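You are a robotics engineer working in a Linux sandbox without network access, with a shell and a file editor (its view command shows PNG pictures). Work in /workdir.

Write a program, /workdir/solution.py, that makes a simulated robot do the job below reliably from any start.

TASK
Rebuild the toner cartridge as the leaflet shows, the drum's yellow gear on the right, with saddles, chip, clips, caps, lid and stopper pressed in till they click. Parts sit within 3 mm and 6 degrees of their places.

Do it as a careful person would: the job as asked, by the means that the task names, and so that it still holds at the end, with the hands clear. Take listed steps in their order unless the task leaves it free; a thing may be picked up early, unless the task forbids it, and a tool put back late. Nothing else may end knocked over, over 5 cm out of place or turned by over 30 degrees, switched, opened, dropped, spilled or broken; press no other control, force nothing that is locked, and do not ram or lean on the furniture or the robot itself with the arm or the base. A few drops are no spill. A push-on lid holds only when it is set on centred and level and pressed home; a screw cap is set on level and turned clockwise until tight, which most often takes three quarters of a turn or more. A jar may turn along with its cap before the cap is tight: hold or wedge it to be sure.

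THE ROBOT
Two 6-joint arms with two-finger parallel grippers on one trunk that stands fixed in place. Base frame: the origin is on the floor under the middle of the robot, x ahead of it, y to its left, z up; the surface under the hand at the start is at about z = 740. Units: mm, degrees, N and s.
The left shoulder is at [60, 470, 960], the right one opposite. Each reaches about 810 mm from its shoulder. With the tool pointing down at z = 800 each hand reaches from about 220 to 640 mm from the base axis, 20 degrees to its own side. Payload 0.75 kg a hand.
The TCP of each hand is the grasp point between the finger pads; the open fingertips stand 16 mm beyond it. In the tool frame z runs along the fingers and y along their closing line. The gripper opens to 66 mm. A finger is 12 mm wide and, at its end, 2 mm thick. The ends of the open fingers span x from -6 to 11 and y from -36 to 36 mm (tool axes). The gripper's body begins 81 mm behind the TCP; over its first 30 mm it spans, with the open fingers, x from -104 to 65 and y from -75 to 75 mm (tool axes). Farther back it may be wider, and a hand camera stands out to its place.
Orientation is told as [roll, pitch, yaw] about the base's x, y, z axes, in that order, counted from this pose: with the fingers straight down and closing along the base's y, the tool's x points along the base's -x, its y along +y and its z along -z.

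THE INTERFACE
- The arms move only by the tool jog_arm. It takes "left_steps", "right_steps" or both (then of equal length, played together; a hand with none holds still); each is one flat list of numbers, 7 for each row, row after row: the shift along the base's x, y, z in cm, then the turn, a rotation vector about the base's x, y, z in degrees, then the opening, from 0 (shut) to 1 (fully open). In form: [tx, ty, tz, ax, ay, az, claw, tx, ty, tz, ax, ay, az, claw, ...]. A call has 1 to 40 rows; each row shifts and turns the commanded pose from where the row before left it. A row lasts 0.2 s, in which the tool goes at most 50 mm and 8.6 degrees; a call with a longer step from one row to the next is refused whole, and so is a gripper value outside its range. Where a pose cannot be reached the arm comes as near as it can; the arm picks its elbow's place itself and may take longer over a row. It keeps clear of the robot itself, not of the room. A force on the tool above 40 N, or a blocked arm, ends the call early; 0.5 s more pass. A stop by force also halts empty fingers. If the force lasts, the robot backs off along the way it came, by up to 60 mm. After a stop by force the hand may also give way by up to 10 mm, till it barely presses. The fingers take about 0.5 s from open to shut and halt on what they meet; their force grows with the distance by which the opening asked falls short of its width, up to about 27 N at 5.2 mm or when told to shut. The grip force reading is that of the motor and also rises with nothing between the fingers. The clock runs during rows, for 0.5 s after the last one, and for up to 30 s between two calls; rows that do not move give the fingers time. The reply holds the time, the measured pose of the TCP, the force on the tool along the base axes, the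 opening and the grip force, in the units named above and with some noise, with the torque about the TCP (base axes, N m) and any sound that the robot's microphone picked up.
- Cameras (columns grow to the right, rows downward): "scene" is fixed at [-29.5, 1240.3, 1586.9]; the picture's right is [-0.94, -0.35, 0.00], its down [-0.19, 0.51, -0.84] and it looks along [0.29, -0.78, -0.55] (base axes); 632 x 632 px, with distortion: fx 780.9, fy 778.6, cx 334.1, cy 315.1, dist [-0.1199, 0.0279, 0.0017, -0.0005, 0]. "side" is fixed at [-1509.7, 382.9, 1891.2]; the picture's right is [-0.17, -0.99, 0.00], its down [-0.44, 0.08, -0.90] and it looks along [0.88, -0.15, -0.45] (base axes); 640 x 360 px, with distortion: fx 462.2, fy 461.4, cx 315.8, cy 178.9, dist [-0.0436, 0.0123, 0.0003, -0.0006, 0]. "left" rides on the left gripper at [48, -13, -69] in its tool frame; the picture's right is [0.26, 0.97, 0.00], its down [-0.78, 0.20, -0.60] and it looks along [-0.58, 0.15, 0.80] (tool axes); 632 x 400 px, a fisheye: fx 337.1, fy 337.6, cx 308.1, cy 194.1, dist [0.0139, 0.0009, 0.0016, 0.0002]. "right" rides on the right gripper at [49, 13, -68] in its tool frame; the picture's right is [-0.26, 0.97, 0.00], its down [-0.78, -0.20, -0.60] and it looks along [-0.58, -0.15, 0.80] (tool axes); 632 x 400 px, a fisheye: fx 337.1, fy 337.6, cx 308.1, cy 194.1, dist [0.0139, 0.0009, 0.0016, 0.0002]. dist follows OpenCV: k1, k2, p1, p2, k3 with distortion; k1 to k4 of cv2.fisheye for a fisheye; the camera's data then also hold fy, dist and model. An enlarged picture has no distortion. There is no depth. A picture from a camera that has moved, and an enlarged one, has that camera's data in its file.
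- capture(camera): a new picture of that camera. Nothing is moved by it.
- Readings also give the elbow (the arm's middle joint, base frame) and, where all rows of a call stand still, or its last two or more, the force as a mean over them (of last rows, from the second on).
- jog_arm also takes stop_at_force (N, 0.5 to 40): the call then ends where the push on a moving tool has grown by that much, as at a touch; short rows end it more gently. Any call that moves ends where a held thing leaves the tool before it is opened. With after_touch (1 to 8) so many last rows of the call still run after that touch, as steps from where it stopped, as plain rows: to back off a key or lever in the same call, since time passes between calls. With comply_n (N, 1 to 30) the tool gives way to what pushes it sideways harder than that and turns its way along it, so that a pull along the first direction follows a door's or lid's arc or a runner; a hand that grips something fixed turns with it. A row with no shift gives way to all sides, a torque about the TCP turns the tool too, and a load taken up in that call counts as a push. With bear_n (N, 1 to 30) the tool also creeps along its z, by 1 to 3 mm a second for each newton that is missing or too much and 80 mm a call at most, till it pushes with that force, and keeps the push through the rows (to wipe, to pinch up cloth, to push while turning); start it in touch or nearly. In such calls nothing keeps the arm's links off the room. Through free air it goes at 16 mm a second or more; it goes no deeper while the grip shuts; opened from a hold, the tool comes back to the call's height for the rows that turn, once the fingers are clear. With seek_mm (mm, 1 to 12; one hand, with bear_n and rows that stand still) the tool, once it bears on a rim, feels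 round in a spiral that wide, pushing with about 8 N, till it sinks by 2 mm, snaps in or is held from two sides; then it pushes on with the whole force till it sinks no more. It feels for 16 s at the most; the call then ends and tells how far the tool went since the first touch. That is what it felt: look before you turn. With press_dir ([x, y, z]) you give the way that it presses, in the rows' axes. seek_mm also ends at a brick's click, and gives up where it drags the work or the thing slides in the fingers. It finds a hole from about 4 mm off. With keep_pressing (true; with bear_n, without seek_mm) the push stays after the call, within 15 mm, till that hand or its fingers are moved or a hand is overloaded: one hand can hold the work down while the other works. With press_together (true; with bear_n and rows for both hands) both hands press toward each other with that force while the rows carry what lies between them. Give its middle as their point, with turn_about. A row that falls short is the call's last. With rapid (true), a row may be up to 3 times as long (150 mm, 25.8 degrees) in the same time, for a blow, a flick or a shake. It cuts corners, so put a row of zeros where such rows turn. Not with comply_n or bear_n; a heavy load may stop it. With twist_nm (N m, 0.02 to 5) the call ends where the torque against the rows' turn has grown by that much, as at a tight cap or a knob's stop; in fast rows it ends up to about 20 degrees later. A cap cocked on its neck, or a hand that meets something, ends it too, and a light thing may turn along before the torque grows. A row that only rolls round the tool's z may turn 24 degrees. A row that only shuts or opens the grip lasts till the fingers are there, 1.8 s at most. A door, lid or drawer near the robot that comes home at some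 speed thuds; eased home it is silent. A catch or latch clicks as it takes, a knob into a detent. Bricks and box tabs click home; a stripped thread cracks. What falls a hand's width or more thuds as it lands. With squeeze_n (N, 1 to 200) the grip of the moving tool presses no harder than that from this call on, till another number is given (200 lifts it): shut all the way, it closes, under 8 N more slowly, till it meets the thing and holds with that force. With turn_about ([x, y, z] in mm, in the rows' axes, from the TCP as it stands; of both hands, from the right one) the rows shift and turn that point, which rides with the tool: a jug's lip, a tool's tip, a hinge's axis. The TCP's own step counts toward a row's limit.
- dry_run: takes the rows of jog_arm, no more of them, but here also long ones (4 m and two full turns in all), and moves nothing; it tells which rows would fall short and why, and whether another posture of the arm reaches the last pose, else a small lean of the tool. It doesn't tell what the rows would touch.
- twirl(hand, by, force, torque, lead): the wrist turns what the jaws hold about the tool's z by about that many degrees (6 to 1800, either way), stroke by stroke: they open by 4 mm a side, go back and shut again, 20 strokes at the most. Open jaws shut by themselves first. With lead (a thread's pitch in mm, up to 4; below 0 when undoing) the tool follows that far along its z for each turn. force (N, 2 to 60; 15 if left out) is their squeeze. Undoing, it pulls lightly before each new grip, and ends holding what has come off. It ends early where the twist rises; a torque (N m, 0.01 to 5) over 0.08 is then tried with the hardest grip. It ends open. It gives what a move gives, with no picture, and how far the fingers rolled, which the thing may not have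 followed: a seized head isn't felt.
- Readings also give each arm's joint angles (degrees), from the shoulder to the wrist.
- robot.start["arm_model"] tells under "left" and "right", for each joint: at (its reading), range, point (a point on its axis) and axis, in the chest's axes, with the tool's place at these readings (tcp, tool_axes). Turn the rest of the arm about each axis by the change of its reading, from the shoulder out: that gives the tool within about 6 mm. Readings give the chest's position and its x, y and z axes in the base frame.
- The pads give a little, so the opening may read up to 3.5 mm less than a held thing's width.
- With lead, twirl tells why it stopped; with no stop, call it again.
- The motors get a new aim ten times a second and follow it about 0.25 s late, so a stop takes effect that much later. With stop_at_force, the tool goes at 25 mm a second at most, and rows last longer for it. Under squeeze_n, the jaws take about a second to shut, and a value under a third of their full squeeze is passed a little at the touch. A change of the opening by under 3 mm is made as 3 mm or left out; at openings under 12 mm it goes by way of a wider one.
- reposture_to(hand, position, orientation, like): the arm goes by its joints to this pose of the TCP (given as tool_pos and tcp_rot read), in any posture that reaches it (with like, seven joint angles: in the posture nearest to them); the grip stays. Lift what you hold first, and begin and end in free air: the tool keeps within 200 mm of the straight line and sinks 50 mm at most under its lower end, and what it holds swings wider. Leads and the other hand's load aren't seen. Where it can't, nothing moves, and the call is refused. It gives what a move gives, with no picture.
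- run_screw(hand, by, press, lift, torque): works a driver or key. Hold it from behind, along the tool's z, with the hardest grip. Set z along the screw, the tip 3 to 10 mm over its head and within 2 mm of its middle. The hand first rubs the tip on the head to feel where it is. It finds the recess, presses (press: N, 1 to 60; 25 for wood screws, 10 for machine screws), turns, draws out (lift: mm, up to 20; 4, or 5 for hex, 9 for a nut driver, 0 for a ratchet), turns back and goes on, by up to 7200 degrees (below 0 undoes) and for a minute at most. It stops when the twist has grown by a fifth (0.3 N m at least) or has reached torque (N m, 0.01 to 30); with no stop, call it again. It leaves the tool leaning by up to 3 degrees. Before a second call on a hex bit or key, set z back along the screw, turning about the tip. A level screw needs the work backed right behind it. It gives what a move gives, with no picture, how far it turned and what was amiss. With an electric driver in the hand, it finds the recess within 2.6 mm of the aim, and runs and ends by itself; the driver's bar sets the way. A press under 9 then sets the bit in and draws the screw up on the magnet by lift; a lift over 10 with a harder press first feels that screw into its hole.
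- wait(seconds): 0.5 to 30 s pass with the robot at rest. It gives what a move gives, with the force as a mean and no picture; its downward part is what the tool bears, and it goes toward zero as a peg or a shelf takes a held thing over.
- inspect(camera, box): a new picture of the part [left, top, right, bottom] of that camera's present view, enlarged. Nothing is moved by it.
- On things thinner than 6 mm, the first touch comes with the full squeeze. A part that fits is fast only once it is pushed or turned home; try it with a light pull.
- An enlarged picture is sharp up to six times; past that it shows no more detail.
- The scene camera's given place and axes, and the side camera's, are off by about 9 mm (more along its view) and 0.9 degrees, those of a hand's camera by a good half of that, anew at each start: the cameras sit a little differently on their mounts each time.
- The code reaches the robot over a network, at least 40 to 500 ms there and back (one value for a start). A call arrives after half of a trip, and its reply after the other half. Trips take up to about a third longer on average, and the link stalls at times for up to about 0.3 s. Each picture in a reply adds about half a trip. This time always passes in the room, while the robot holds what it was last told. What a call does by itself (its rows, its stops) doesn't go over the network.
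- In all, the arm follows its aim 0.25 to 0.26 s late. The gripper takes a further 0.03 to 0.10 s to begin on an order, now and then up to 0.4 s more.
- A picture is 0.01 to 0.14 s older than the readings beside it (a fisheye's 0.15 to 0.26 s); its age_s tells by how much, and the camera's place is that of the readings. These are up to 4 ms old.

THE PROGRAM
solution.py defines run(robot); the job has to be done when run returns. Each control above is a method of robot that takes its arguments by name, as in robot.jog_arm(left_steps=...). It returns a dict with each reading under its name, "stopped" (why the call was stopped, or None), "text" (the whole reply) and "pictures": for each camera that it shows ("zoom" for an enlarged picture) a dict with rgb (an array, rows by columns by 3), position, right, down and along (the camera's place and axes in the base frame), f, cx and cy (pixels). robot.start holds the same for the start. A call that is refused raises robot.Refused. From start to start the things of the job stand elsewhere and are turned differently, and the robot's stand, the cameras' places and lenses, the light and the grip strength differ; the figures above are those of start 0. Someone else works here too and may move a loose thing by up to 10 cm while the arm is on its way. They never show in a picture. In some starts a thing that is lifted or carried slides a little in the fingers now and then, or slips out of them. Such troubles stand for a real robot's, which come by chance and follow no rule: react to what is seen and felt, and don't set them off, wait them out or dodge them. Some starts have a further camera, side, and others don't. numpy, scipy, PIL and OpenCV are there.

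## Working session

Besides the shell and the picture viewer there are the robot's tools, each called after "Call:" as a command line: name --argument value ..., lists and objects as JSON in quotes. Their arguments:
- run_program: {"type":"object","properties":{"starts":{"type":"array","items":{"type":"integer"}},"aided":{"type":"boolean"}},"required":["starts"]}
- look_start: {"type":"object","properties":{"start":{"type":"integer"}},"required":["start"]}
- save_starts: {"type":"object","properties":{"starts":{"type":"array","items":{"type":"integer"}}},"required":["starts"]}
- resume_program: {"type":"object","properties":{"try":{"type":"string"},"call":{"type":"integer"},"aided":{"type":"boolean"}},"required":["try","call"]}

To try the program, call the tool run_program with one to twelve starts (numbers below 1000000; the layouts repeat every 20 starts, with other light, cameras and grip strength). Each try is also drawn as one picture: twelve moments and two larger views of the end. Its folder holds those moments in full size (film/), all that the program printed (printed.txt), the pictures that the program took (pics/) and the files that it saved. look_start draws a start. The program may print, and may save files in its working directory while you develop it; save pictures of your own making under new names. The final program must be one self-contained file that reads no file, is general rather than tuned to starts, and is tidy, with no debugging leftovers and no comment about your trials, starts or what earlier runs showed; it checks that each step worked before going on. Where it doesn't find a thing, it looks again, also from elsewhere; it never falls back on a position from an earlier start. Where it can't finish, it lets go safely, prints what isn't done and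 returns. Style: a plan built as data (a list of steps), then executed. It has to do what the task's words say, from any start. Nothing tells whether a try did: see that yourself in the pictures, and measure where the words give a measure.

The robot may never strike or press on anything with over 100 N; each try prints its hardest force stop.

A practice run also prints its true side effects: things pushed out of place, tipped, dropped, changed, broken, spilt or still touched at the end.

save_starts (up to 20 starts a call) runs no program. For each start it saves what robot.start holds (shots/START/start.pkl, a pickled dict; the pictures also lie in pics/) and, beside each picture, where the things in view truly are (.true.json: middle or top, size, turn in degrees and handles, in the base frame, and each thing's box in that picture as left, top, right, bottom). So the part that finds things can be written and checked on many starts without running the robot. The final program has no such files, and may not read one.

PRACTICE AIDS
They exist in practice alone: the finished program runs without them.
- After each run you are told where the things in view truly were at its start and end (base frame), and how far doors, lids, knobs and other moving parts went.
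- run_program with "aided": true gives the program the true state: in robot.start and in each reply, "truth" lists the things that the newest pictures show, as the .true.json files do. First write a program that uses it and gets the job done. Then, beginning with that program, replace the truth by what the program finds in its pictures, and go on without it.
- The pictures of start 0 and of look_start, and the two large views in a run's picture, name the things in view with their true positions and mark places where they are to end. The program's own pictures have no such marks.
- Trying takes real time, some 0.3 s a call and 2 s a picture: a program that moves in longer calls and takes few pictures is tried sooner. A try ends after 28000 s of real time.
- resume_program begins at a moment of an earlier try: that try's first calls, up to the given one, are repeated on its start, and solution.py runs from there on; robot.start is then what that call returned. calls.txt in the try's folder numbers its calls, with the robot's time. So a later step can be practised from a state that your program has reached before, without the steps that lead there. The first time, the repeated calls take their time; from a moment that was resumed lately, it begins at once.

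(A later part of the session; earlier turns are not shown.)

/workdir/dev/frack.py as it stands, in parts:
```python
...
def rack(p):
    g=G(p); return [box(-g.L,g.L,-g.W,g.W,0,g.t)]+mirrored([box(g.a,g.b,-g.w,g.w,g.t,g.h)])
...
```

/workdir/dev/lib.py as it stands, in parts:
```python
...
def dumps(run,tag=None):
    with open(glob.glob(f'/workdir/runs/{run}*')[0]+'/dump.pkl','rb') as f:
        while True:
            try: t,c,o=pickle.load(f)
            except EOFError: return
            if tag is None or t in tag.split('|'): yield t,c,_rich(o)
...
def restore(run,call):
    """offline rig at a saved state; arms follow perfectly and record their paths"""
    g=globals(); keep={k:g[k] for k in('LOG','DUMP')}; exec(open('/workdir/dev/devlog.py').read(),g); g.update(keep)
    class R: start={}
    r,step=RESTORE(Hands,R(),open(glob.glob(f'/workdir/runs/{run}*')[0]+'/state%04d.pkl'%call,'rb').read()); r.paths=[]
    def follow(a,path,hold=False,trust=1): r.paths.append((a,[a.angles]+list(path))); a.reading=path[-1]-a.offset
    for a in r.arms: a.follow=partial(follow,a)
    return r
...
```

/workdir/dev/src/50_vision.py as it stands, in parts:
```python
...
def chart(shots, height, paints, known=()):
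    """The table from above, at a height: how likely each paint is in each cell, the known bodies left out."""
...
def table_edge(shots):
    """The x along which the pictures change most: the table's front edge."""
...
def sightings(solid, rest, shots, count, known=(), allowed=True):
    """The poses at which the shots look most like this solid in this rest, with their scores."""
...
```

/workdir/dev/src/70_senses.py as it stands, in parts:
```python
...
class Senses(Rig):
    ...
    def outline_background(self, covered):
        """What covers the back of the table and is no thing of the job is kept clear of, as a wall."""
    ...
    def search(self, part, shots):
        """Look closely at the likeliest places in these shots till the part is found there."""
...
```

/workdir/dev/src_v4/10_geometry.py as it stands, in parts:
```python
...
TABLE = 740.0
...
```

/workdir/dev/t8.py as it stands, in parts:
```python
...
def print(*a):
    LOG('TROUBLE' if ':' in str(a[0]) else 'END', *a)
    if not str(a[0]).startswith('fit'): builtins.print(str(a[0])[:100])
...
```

Call:
run_program --starts '[56,57,58,59,60,61,62,63,64,65]'

```text
start 56: the program ran to its end; ended at 3005 s after 838 calls; force stops 0; side effects: none; picture: runs/043_start56/film.png
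truly, at the start (base frame, mm): cartridge shell middle [452.0, 20.0, 763.0], turned -91.0 degrees; charge roller middle [311.0, 276.0, 762.0], turned -71.0 degrees; toner auger middle [360.0, 292.0, 763.0], turned -71.0 degrees; developer roller middle [409.0, 309.0, 763.0], turned -71.0 degrees; imaging drum middle [459.0, 326.0, 768.0], turned -71.0 degrees; drum wiper middle [341.0, -397.0, 746.0], turned 29.0 degrees; drum cover middle [503.0, -320.0, 745.0], turned -90.0 degrees; white roller saddle middle [307.0, 114.0, 746.0], turned 85.0 degrees; wiper clip middle [423.0, -208.0, 746.0], turned 97.0 degrees; bearing cap middle [318.0, -42.0, 746.0], turned 168.0 degrees; blue roller saddle middle [332.0, 46.0, 746.0], turned -117.0 degrees; wiper clip middle [345.0, -162.0, 746.0], turned 109.0 degrees; bearing cap middle [258.0, -93.0, 750.0], turned -28.0 degrees; counter chip middle [262.0, -16.0, 744.0], turned 178.0 degrees; hopper lid middle [574.0, -284.0, 750.0], turned 87.0 degrees; hopper stopper middle [335.0, -242.0, 750.0], turned -112.0 degrees
truly, at the end (base frame, mm): cartridge shell middle [394.0, 1.0, 763.0], turned -90.0 degrees; charge roller middle [376.0, 1.0, 756.0], turned 90.0 degrees; toner auger middle [443.0, 1.0, 756.0], turned 90.0 degrees; developer roller middle [408.0, 1.0, 767.0], turned 90.0 degrees; imaging drum middle [387.0, 1.0, 772.0], turned -90.0 degrees; drum wiper middle [360.0, 0.0, 776.0], turned -90.0 degrees; drum cover middle [395.0, 1.0, 790.0], turned 90.0 degrees; white roller saddle middle [375.0, 109.0, 751.0], turned -89.0 degrees; wiper clip middle [355.0, 113.0, 779.0], turned -6.0 degrees; bearing cap middle [394.0, 129.0, 790.0], turned -89.0 degrees; blue roller saddle middle [377.0, -107.0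, 751.0], turned 90.0 degrees; wiper clip middle [357.0, -111.0, 779.0], turned 33.0 degrees; bearing cap middle [396.0, -126.0, 790.0], turned 90.0 degrees; counter chip middle [334.0, 71.0, 755.0], turned 91.0 degrees; hopper lid middle [443.0, 1.0, 777.0], turned -90.0 degrees; hopper stopper middle [443.0, -84.0, 781.0], turned 123.0 degrees
The cartridge is rebuilt.

start 57: the program ran to its end; ended at 3123 s after 992 calls; force stops 1, the hardest at 40 N; side effects: none; picture: runs/043_start57/film.png
truly, at the start (base frame, mm): cartridge shell middle [498.0, 72.0, 763.0], turned -90.0 degrees; charge roller middle [426.0, 400.0, 762.0], turned -97.0 degrees; toner auger middle [477.0, 394.0, 763.0], turned -97.0 degrees; developer roller middle [529.0, 388.0, 763.0], turned -97.0 degrees; imaging drum middle [581.0, 382.0, 768.0], turned -97.0 degrees; drum wiper middle [371.0, -252.0, 746.0], turned -91.0 degrees; drum cover middle [636.0, -259.0, 745.0], turned -98.0 degrees; white roller saddle middle [318.0, 171.0, 746.0], turned 168.0 degrees; wiper clip middle [407.0, -47.0, 746.0], turned -172.0 degrees; bearing cap middle [295.0, 93.0, 746.0], turned -167.0 degrees; blue roller saddle middle [360.0, 77.0, 746.0], turned -126.0 degrees; wiper clip middle [404.0, 18.0, 746.0], turned -93.0 degrees; bearing cap middle [280.0, 11.0, 746.0], turned 151.0 degrees; counter chip middle [398.0, 73.0, 751.0], turned -82.0 degrees; hopper lid middle [454.0, -240.0, 750.0], turned 79.0 degrees; hopper stopper middle [323.0, -79.0, 750.0], turned -31.0 degrees
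truly, at the end (base frame, mm): cartridge shell middle [392.0, 37.0, 763.0], turned -91.0 degrees; charge roller middle [373.0, 38.0, 756.0], turned -91.0 degrees; toner auger middle [440.0, 37.0, 756.0], turned 89.0 degrees; developer roller middle [406.0, 36.0, 767.0], turned -91.0 degrees; imaging drum middle [385.0, 38.0, 772.0], turned -91.0 degrees; drum wiper middle [358.0, 38.0, 776.0], turned -91.0 degrees; drum cover middle [393.0, 38.0, 790.0], turned -91.0 degrees; white roller saddle middle [375.0, 146.0, 751.0], turned -91.0 degrees; wiper clip middle [351.0, -74.0, 779.0], turned 120.0 degrees; bearing cap middle [395.0, 165.0, 790.0], turned 90.0 degrees; blue roller saddle middle [371.0, -70.0, 751.0], turned 89.0 degrees; wiper clip middle [355.0, 150.0, 779.0], turned 89.0 degrees; bearing cap middle [390.0, -90.0, 790.0], turned -91.0 degrees; counter chip middle [333.0, 108.0, 755.0], turned -91.0 degrees; hopper lid middle [440.0, 36.0, 777.0], turned -91.0 degrees; hopper stopper middle [439.0, -49.0, 781.0], turned -60.0 degrees
The cartridge is rebuilt.

start 58: the program ran to its end; ended at 1179 s after 323 calls; force stops 0; side effects: none; picture: runs/043_start58/film.png
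truly, at the start (base frame, mm): cartridge shell middle [578.0, -10.0, 763.0], turned 98.0 degrees; charge roller middle [413.0, 284.0, 762.0], turned -69.0 degrees; toner auger middle [461.0, 303.0, 763.0], turned -69.0 degrees; developer roller middle [510.0, 322.0, 763.0], turned -69.0 degrees; imaging drum middle [584.0, 409.0, 756.0], turned 92.0 degrees; drum wiper middle [421.0, -350.0, 746.0], turned -106.0 degrees; drum cover middle [626.0, -325.0, 745.0], turned -97.0 degrees; white roller saddle middle [330.0, 134.0, 746.0], turned 129.0 degrees; wiper clip middle [333.0, -100.0, 746.0], turned -159.0 degrees; bearing cap middle [357.0, 75.0, 746.0], turned 171.0 degrees; blue roller saddle middle [469.0, 127.0, 746.0], turned -118.0 degrees; wiper clip middle [431.0, -133.0, 746.0], turned 37.0 degrees; bearing cap middle [384.0, 3.0, 746.0], turned -75.0 degrees; counter chip middle [443.0, -80.0, 744.0], turned 52.0 degrees; hopper lid middle [505.0, -316.0, 750.0], turned -89.0 degrees; hopper stopper middle [324.0, -189.0, 750.0], turned -30.0 degrees
truly, at the end (base frame, mm): cartridge shell middle [435.0, -1.0, 763.0], turned 90.0 degrees; charge roller middle [413.0, 284.0, 762.0], turned -69.0 degrees; toner auger middle [461.0, 303.0, 763.0], turned -69.0 degrees; developer roller middle [510.0, 322.0, 763.0], turned -69.0 degrees; imaging drum middle [584.0, 409.0, 756.0], turned 92.0 degrees; drum wiper middle [421.0, -350.0, 746.0], turned -106.0 degrees; drum cover middle [626.0, -325.0, 745.0], turned -97.0 degrees; white roller saddle middle [330.0, 134.0, 746.0], turned 129.0 degrees; wiper clip middle [333.0, -100.0, 746.0], turned -159.0 degrees; bearing cap middle [327.0, 47.0, 746.0], turned 180.0 degrees; blue roller saddle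 middle [326.0, -28.0, 746.0], turned 134.0 degrees; wiper clip middle [327.0, 182.0, 746.0], turned 171.0 degrees; bearing cap middle [370.0, 181.0, 746.0], turned 23.0 degrees; counter chip middle [494.0, -72.0, 755.0], turned -91.0 degrees; hopper lid middle [505.0, -316.0, 750.0], turned -89.0 degrees; hopper stopper middle [324.0, -189.0, 750.0], turned -30.0 degrees
Not done: fit the white saddle, fit the blue saddle, fit the charge roller, fit the developer roller

start 59: the program ran to its end; ended at 3064 s after 974 calls; force stops 0; side effects: none; picture: runs/043_start59/film.png
truly, at the start (base frame, mm): cartridge shell middle [530.0, 81.0, 763.0], turned -89.0 degrees; charge roller middle [375.0, 441.0, 762.0], turned -111.0 degrees; toner auger middle [423.0, 423.0, 763.0], turned -111.0 degrees; developer roller middle [472.0, 404.0, 763.0], turned -111.0 degrees; imaging drum middle [521.0, 386.0, 768.0], turned -111.0 degrees; drum wiper middle [362.0, -248.0, 746.0], turned -66.0 degrees; drum cover middle [601.0, -204.0, 745.0], turned -96.0 degrees; white roller saddle middle [305.0, 141.0, 746.0], turned -94.0 degrees; wiper clip middle [436.0, 85.0, 746.0], turned 160.0 degrees; bearing cap middle [397.0, 186.0, 746.0], turned 90.0 degrees; blue roller saddle middle [431.0, 222.0, 746.0], turned -97.0 degrees; wiper clip middle [345.0, -67.0, 746.0], turned 76.0 degrees; bearing cap middle [289.0, 7.0, 750.0], turned 28.0 degrees; counter chip middle [335.0, 74.0, 744.0], turned -18.0 degrees; hopper lid middle [477.0, -247.0, 750.0], turned 84.0 degrees; hopper stopper middle [351.0, -23.0, 750.0], turned -8.0 degrees
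truly, at the end (base frame, mm): cartridge shell middle [390.0, 8.0, 763.0], turned -89.0 degrees; charge roller middle [372.0, 7.0, 756.0], turned -89.0 degrees; toner auger middle [439.0, 9.0, 756.0], turned -89.0 degrees; developer roller middle [404.0, 7.0, 767.0], turned 91.0 degrees; imaging drum middle [383.0, 7.0, 772.0], turned -89.0 degrees; drum wiper middle [356.0, 6.0, 776.0], turned -89.0 degrees; drum cover middle [391.0, 8.0, 790.0], turned -89.0 degrees; white roller saddle middle [369.0, 115.0, 751.0], turned -89.0 degrees; wiper clip middle [355.0, -105.0, 779.0], turned 80.0 degrees; bearing cap middle [395.0, -120.0, 790.0], turned 91.0 degrees; blue roller saddle middle [375.0, -101.0, 751.0], turned 92.0 degrees; wiper clip middle [349.0, 119.0, 779.0], turned -145.0 degrees; bearing cap middle [388.0, 135.0, 790.0], turned -89.0 degrees; counter chip middle [329.0, 76.0, 755.0], turned 91.0 degrees; hopper lid middle [439.0, 9.0, 777.0], turned -89.0 degrees; hopper stopper middle [441.0, -76.0, 781.0], turned -104.0 degrees
The cartridge is rebuilt.

start 60: the program ran to its end; ended at 2894 s after 871 calls; force stops 0; side effects: none; picture: runs/043_start60/film.png
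truly, at the start (base frame, mm): cartridge shell middle [531.0, 76.0, 763.0], turned -92.0 degrees; charge roller middle [326.0, 401.0, 762.0], turned -108.0 degrees; toner auger middle [376.0, 385.0, 763.0], turned -108.0 degrees; developer roller middle [425.0, 369.0, 763.0], turned -108.0 degrees; imaging drum middle [577.0, 350.0, 752.0], turned 63.0 degrees; drum wiper middle [333.0, -227.0, 746.0], turned 117.0 degrees; drum cover middle [602.0, -261.0, 745.0], turned 90.0 degrees; white roller saddle middle [334.0, 178.0, 746.0], turned -5.0 degrees; wiper clip middle [405.0, 7.0, 746.0], turned -111.0 degrees; bearing cap middle [306.0, 88.0, 746.0], turned 177.0 degrees; blue roller saddle middle [407.0, 72.0, 746.0], turned -115.0 degrees; wiper clip middle [271.0, -43.0, 746.0], turned -70.0 degrees; bearing cap middle [294.0, 14.0, 746.0], turned -168.0 degrees; counter chip middle [406.0, 145.0, 744.0], turned 63.0 degrees; hopper lid middle [494.0, -241.0, 750.0], turned -86.0 degrees; hopper stopper middle [363.0, 7.0, 750.0], turned 155.0 degrees
truly, at the end (base frame, mm): cartridge shell middle [392.0, 28.0, 763.0], turned -91.0 degrees; charge roller middle [373.0, 28.0, 756.0], turned -90.0 degrees; toner auger middle [440.0, 27.0, 756.0], turned -91.0 degrees; developer roller middle [405.0, 27.0, 767.0], turned 89.0 degrees; imaging drum middle [384.0, 28.0, 772.0], turned -91.0 degrees; drum wiper middle [357.0, 28.0, 776.0], turned -91.0 degrees; drum cover middle [393.0, 28.0, 790.0], turned 89.0 degrees; white roller saddle middle [374.0, 136.0, 751.0], turned -91.0 degrees; wiper clip middle [354.0, 140.0, 779.0], turned -104.0 degrees; bearing cap middle [394.0, 155.0, 790.0], turned 89.0 degrees; blue roller saddle middle [372.0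, -80.0, 751.0], turned 90.0 degrees; wiper clip middle [352.0, -84.0, 779.0], turned -145.0 degrees; bearing cap middle [391.0, -100.0, 790.0], turned -91.0 degrees; counter chip middle [333.0, 98.0, 755.0], turned 90.0 degrees; hopper lid middle [440.0, 27.0, 777.0], turned -91.0 degrees; hopper stopper middle [439.0, -58.0, 781.0], turned 59.0 degrees
The cartridge is rebuilt.

start 61: the program ran to its end; ended at 3857 s after 1042 calls; force stops 0; side effects: none; picture: runs/043_start61/film.png
truly, at the start (base frame, mm): cartridge shell middle [498.0, -10.0, 763.0], turned -89.0 degrees; charge roller middle [386.0, 292.0, 762.0], turned -82.0 degrees; toner auger middle [438.0, 299.0, 763.0], turned -82.0 degrees; developer roller middle [490.0, 306.0, 763.0], turned -82.0 degrees; imaging drum middle [541.0, 313.0, 768.0], turned -82.0 degrees; drum wiper middle [330.0, -389.0, 746.0], turned -79.0 degrees; drum cover middle [593.0, -389.0, 745.0], turned -127.0 degrees; white roller saddle middle [337.0, 136.0, 746.0], turned 143.0 degrees; wiper clip middle [398.0, -5.0, 746.0], turned -85.0 degrees; bearing cap middle [215.0, 45.0, 746.0], turned 151.0 degrees; blue roller saddle middle [305.0, -9.0, 746.0], turned 21.0 degrees; wiper clip middle [233.0, -78.0, 746.0], turned 22.0 degrees; bearing cap middle [318.0, -149.0, 746.0], turned -71.0 degrees; counter chip middle [359.0, 77.0, 744.0], turned 129.0 degrees; hopper lid middle [410.0, -310.0, 750.0], turned -90.0 degrees; hopper stopper middle [387.0, -133.0, 750.0], turned 106.0 degrees
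truly, at the end (base frame, mm): cartridge shell middle [388.0, 2.0, 763.0], turned -91.0 degrees; charge roller middle [370.0, 2.0, 756.0], turned 89.0 degrees; toner auger middle [437.0, 0.0, 756.0], turned 88.0 degrees; developer roller middle [402.0, 1.0, 767.0], turned -91.0 degrees; imaging drum middle [381.0, 2.0, 772.0], turned -92.0 degrees; drum wiper middle [354.0, 3.0, 776.0], turned -91.0 degrees; drum cover middle [390.0, 2.0, 790.0], turned -92.0 degrees; white roller saddle middle [373.0, 110.0, 751.0], turned -92.0 degrees; wiper clip middle [353.0, 115.0, 779.0], turned -92.0 degrees; bearing cap middle [386.0, -126.0, 790.0], turned -92.0 degrees; blue roller saddle middle [367.0, -106.0, 751.0], turned 89.0 degrees; wiper clip middle [347.0, -109.0, 779.0], turned 116.0 degrees; bearing cap middle [393.0, 129.0, 790.0], turned -91.0 degrees; counter chip middle [331.0, 73.0, 755.0], turned 88.0 degrees; hopper lid middle [437.0, 0.0, 777.0], turned -92.0 degrees; hopper stopper middle [434.0, -85.0, 781.0], turned 13.0 degrees
The cartridge is rebuilt.

start 62: the program ran to its end; ended at 3091 s after 965 calls; force stops 0; side effects: none; picture: runs/043_start62/film.png
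truly, at the start (base frame, mm): cartridge shell middle [539.0, -137.0, 763.0], turned -107.0 degrees; charge roller middle [437.0, 168.0, 762.0], turned -83.0 degrees; toner auger middle [489.0, 174.0, 763.0], turned -83.0 degrees; developer roller middle [540.0, 180.0, 763.0], turned -83.0 degrees; imaging drum middle [635.0, 256.0, 752.0], turned -58.0 degrees; drum wiper middle [327.0, -387.0, 746.0], turned 87.0 degrees; drum cover middle [659.0, -421.0, 745.0], turned 28.0 degrees; white roller saddle middle [331.0, 6.0, 746.0], turned 166.0 degrees; wiper clip middle [352.0, -107.0, 746.0], turned 167.0 degrees; bearing cap middle [311.0, -93.0, 746.0], turned -7.0 degrees; blue roller saddle middle [401.0, -32.0, 747.0], turned -80.0 degrees; wiper clip middle [392.0, -230.0, 746.0], turned 140.0 degrees; bearing cap middle [340.0, -163.0, 746.0], turned -7.0 degrees; counter chip middle [395.0, -87.0, 744.0], turned 68.0 degrees; hopper lid middle [446.0, -470.0, 750.0], turned -83.0 degrees; hopper stopper middle [379.0, -360.0, 750.0], turned -96.0 degrees
truly, at the end (base frame, mm): cartridge shell middle [383.0, -90.0, 763.0], turned -91.0 degrees; charge roller middle [365.0, -89.0, 756.0], turned 90.0 degrees; toner auger middle [432.0, -90.0, 756.0], turned -90.0 degrees; developer roller middle [397.0, -91.0, 767.0], turned -90.0 degrees; imaging drum middle [376.0, -90.0, 772.0], turned -91.0 degrees; drum wiper middle [349.0, -89.0, 776.0], turned -91.0 degrees; drum cover middle [384.0, -90.0, 790.0], turned -91.0 degrees; white roller saddle middle [365.0, 18.0, 751.0], turned -90.0 degrees; wiper clip middle [343.0, -201.0, 779.0], turned 89.0 degrees; bearing cap middle [385.0, 38.0, 790.0], turned -91.0 degrees; blue roller saddle middle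 [363.0, -198.0, 751.0], turned 89.0 degrees; wiper clip middle [346.0, 23.0, 779.0], turned 135.0 degrees; bearing cap middle [383.0, -217.0, 790.0], turned 89.0 degrees; counter chip middle [324.0, -19.0, 755.0], turned 89.0 degrees; hopper lid middle [431.0, -90.0, 777.0], turned -91.0 degrees; hopper stopper middle [430.0, -175.0, 781.0], turned 165.0 degrees
The cartridge is rebuilt.

start 63: the program ran to its end; ended at 3233 s after 965 calls; force stops 0; side effects: none; picture: runs/043_start63/film.png
truly, at the start (base frame, mm): cartridge shell middle [531.0, 5.0, 763.0], turned -87.0 degrees; charge roller middle [461.0, 291.0, 762.0], turned -70.0 degrees; toner auger middle [510.0, 309.0, 763.0], turned -70.0 degrees; developer roller middle [559.0, 326.0, 763.0], turned -70.0 degrees; imaging drum middle [608.0, 344.0, 768.0], turned -70.0 degrees; drum wiper middle [404.0, -422.0, 746.0], turned 106.0 degrees; drum cover middle [693.0, -428.0, 745.0], turned 119.0 degrees; white roller saddle middle [353.0, 20.0, 746.0], turned -63.0 degrees; wiper clip middle [403.0, -64.0, 746.0], turned -89.0 degrees; bearing cap middle [314.0, 129.0, 746.0], turned -42.0 degrees; blue roller saddle middle [428.0, 136.0, 747.0], turned -103.0 degrees; wiper clip middle [419.0, -100.0, 746.0], turned -146.0 degrees; bearing cap middle [363.0, -97.0, 746.0], turned -8.0 degrees; counter chip middle [389.0, 31.0, 751.0], turned -97.0 degrees; hopper lid middle [510.0, -310.0, 750.0], turned -90.0 degrees; hopper stopper middle [442.0, -266.0, 750.0], turned 72.0 degrees
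truly, at the end (base frame, mm): cartridge shell middle [415.0, -2.0, 763.0], turned -92.0 degrees; charge roller middle [397.0, -3.0, 756.0], turned 89.0 degrees; toner auger middle [463.0, -4.0, 756.0], turned 89.0 degrees; developer roller middle [428.0, -3.0, 767.0], turned 89.0 degrees; imaging drum middle [408.0, -3.0, 772.0], turned -92.0 degrees; drum wiper middle [381.0, -1.0, 776.0], turned -91.0 degrees; drum cover middle [693.0, -428.0, 745.0], turned 119.0 degrees; white roller saddle middle [399.0, 106.0, 751.0], turned -91.0 degrees; wiper clip middle [373.0, -113.0, 779.0], turned -167.0 degrees; bearing cap middle [419.0, 125.0, 790.0], turned 89.0 degrees; blue roller saddle middle [394.0, -110.0, 751.0], turned -92.0 degrees; wiper clip middle [379.0, 111.0, 779.0], turned -74.0 degrees; bearing cap middle [413.0, -130.0, 790.0], turned -92.0 degrees; counter chip middle [357.0, 69.0, 755.0], turned 88.0 degrees; hopper lid middle [463.0, -4.0, 777.0], turned -92.0 degrees; hopper stopper middle [461.0, -89.0, 781.0], turned -15.0 degrees
Not done: fit the cover, draw the hands back.

start 64: the program ran to its end; ended at 4730 s after 1316 calls; force stops 0; side effects: none; picture: runs/043_start64/film.png
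truly, at the start (base frame, mm): cartridge shell middle [548.0, -11.0, 763.0], turned -90.0 degrees; charge roller middle [445.0, 256.0, 762.0], turned -69.0 degrees; toner auger middle [494.0, 274.0, 763.0], turned -69.0 degrees; developer roller middle [543.0, 292.0, 763.0], turned -69.0 degrees; imaging drum middle [591.0, 311.0, 768.0], turned -69.0 degrees; drum wiper middle [421.0, -317.0, 746.0], turned -96.0 degrees; drum cover middle [704.0, -394.0, 745.0], turned -138.0 degrees; white roller saddle middle [430.0, 85.0, 746.0], turned -15.0 degrees; wiper clip middle [425.0, -26.0, 746.0], turned -22.0 degrees; bearing cap middle [344.0, 110.0, 746.0], turned -43.0 degrees; blue roller saddle middle [388.0, 33.0, 746.0], turned -7.0 degrees; wiper clip middle [445.0, -107.0, 746.0], turned 63.0 degrees; bearing cap middle [394.0, -104.0, 746.0], turned -85.0 degrees; counter chip middle [372.0, -11.0, 744.0], turned -129.0 degrees; hopper lid middle [497.0, -297.0, 750.0], turned 84.0 degrees; hopper stopper middle [354.0, -185.0, 750.0], turned -89.0 degrees
truly, at the end (base frame, mm): cartridge shell middle [416.0, 0.0, 763.0], turned -90.0 degrees; charge roller middle [397.0, -1.0, 756.0], turned 90.0 degrees; toner auger middle [464.0, 0.0, 756.0], turned 90.0 degrees; developer roller middle [429.0, -1.0, 767.0], turned 90.0 degrees; imaging drum middle [408.0, 0.0, 772.0], turned -90.0 degrees; drum wiper middle [381.0, 0.0, 776.0], turned -90.0 degrees; drum cover middle [417.0, 0.0, 790.0], turned -90.0 degrees; white roller saddle middle [398.0, 108.0, 751.0], turned -91.0 degrees; wiper clip middle [378.0, 112.0, 779.0], turned 153.0 degrees; bearing cap middle [417.0, 127.0, 790.0], turned 90.0 degrees; blue roller saddle middle [397.0,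 -108.0, 751.0], turned 90.0 degrees; wiper clip middle [377.0, -112.0, 779.0], turned -20.0 degrees; bearing cap middle [416.0, -128.0, 790.0], turned -90.0 degrees; counter chip middle [356.0, 70.0, 755.0], turned 90.0 degrees; hopper lid middle [464.0, -1.0, 777.0], turned -90.0 degrees; hopper stopper middle [464.0, -86.0, 781.0], turned 77.0 degrees
The cartridge is rebuilt.

start 65: the program did not end by itself; ended at 563 s after 130 calls; force stops 0; side effects: none; picture: runs/043_start65/film.png
truly, at the start (base frame, mm): cartridge shell middle [464.0, -23.0, 763.0], turned -84.0 degrees; charge roller middle [371.0, 257.0, 762.0], turned -86.0 degrees; toner auger middle [423.0, 261.0, 763.0], turned -86.0 degrees; developer roller middle [474.0, 264.0, 763.0], turned -86.0 degrees; imaging drum middle [526.0, 268.0, 768.0], turned -86.0 degrees; drum wiper middle [334.0, -360.0, 746.0], turned -90.0 degrees; drum cover middle [542.0, -318.0, 745.0], turned -111.0 degrees; white roller saddle middle [271.0, 96.0, 746.0], turned -162.0 degrees; wiper clip middle [349.0, -80.0, 746.0], turned -97.0 degrees; bearing cap middle [271.0, 5.0, 746.0], turned -54.0 degrees; blue roller saddle middle [291.0, -42.0, 746.0], turned -87.0 degrees; wiper clip middle [411.0, -184.0, 746.0], turned 174.0 degrees; bearing cap middle [329.0, -166.0, 746.0], turned 94.0 degrees; counter chip middle [355.0, 37.0, 744.0], turned -174.0 degrees; hopper lid middle [390.0, -378.0, 750.0], turned -93.0 degrees; hopper stopper middle [282.0, -107.0, 750.0], turned -51.0 degrees
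truly, at the end (base frame, mm): cartridge shell middle [464.0, -23.0, 763.0], turned -84.0 degrees; charge roller middle [371.0, 257.0, 762.0], turned -86.0 degrees; toner auger middle [423.0, 261.0, 763.0], turned -86.0 degrees; developer roller middle [474.0, 264.0, 763.0], turned -86.0 degrees; imaging drum middle [526.0, 268.0, 768.0], turned -86.0 degrees; drum wiper middle [334.0, -360.0, 746.0], turned -90.0 degrees; drum cover middle [542.0, -318.0, 745.0], turned -111.0 degrees; white roller saddle middle [271.0, 96.0, 746.0], turned -162.0 degrees; wiper clip middle [349.0, -80.0, 746.0], turned -97.0 degrees; bearing cap middle [271.0, 5.0, 746.0], turned -54.0 degrees; blue roller saddle middle [291.0, -42.0, 746.0], turned -87.0 degrees; wiper clip middle [411.0, -184.0, 746.0], turned 174.0 degrees; bearing cap middle [329.0, -166.0, 746.0], turned 94.0 degrees; counter chip middle [355.0, 37.0, 744.0], turned -174.0 degrees; hopper lid middle [390.0, -378.0, 750.0], turned -93.0 degrees; hopper stopper middle [282.0, -107.0, 750.0], turned -51.0 degrees
```

```bash
cd /workdir; cat > dev/tr.sh <<'EOF'
#!/bin/bash
for d in /workdir/runs/$1*; do echo "${d##*_start} $(grep -a 'TROUBLE\|CRASH\|pushed home' $d/log.txt | sed 's/TROUBLE //; s/fit the //; s/  */ /g' | cut -c1-${W:-80} | uniq -f1 | tr '\n' '|')"; done
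EOF
chmod +x dev/tr.sh; dev/tr.sh 043; tail -5 runs/043_start65/log.txt | cut -c1-200; cat runs/043_start65/printed.txt | tail; tail -3 runs/043_start65/calls.txt; free -m; dmesg 2>/dev/null | tail -3
```

```text
56 [154] chip: the blue saddle is not where it was|
57 [740] cap: the left arm was stopped: stopped in row 3 (left hand): the force on |[869] clip: the clip sits askew in the fingers|
58 [290] white saddle: no grasp takes the white saddle from where it lies to its pl|[323] Not done: white saddle, fit the blue saddle, fit the charge roller, fit th|
59 [380] white saddle: the white saddle sits askew in the fingers|
60 
61 [245] chip: the shell is not where it was|[289] chip: the shell is nowhere to be seen|
62 [542] auger: the auger sits askew in the fingers|
63 [292] chip: the shell is not where it was|[931] cover: no grasp takes the cover from where it lies to its place|[965] Not done: cover, draw the hands back.|
64 [381] chip: the clip is nowhere to be seen|[1017] wiper: the shell is not where it was|[1254] cover: the shell is not where it was|
65 
[128]       fits route 820.0 0 0
[130]       matches [0.89 1.  ]
[130]       matches [0.88 1.  ]
[130]   recognise charge roller 1.28 1.28 [372.36 250.78 761.96] [-0. -0.  1.] -87
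[130] background {-300: 690, -240: 670, -180: 670, -120: 670, -60: 690, 0: 690, 60: 670, 120: 670, 360: 770}
128 558.5 s inspect
129 563.0 s jog_arm
130 563.1 s inspect
               total        used        free      shared  buff/cache   available
Mem:            3984         382        3478          13         369        3602
Swap:              0           0           0
```

```bash
cd /workdir; export OMP_NUM_THREADS=1 OPENBLAS_NUM_THREADS=1; ls -la --time-style=full-iso runs/043_start65 runs/043_start64 | grep "log.txt\|film.png\|solution\|calls" | cut -c24-; cat > /tmp/d.py <<'EOF'
exec(open('/workdir/dev/lib.py').read())
import resource
mem=lambda:resource.getrusage(resource.RUSAGE_SELF).ru_maxrss//1024
run='043_start65'; print('start',mem())
r=restore(run,min(int(f[-8:-4]) for f in glob.glob('/workdir/runs/%s/state*'%run)))
shots=next(dumps(run,'survey'))[2]; print(len(shots),mem())
r.edge=table_edge(shots)+6; r.rack.pose=sightings(r.rack.solid,r.rack.kind.rests[0],shots,1)[0][1]; print(mem())
for t,c,o in dumps(run,'recognise'):
    next(p for p in r.parts if p.name==o[0]).pose=o[3]
r.outline_background(sum(chart(shots,TABLE,['table','shade']).values())<0.4); print(mem())
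r.examine=lambda p:True
for p in r.parts:
    if not p.kind.long: t=time.time(); r.search(p,shots); print(p.name,time.time()-t,mem())
EOF
timeout 300 python3 /tmp/d.py; ulimit -a | grep -i "mem\|cpu"; cat /sys/fs/cgroup/memory.max /sys/fs/cgroup/memory.events 2>/dev/null; df -h /workdir | tail -1; du -sh runs
```

```text
ent     27577 1970-01-01 00:00:00.000000000 +0000 calls.txt
ent   1134757 1970-01-01 00:00:00.000000000 +0000 film.png
ent     61386 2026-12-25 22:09:09.191868711 +0000 log.txt
ent    105638 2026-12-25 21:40:48.431569323 +0000 solution.py
ent    2470 1970-01-01 00:00:00.000000000 +0000 calls.txt
ent 1034287 1970-01-01 00:00:00.000000000 +0000 film.png
ent    7054 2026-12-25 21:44:02.311150390 +0000 log.txt
ent  105638 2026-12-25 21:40:29.208455364 +0000 solution.py
start 130
14 130
413
background {-300: 690, -240: 670, -180: 670, -120: 670, -60: 690, 0: 690, 60: 670, 120: 670, 360: 770}
413
candidate chip 0.6 [355.  25. 751.]
chip 0.5480668544769287 533
candidate white saddle 0.78 [267.5  92.5 747.5]
white saddle 0.46528005599975586 543
candidate blue saddle 0.92 [287.5 -47.5 747.5]
blue saddle 0.449296236038208 543
candidate stopper 0.94 [ 280.   -112.5   750.45]
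stopper 0.4792361259460449 543
candidate cap 0.84 [265.     2.5  750.45]
cap 0.5661313533782959 543
candidate cap 0.81 [ 325. -170.  746.]
cap 0.5984899997711182 543
candidate clip 0.84 [347.5  -85.   746.95]
clip 0.460141658782959 543
candidate clip 0.82 [ 407.5  -190.    746.95]
clip 0.4849538803100586 543
max locked memory           (kbytes, -l) 8192
max memory size             (kbytes, -m) unlimited
cpu time                   (seconds, -t) unlimited
virtual memory              (kbytes, -v) unlimited
/dev/vda        252G   11G   71G  14% /
9.0G	runs
```

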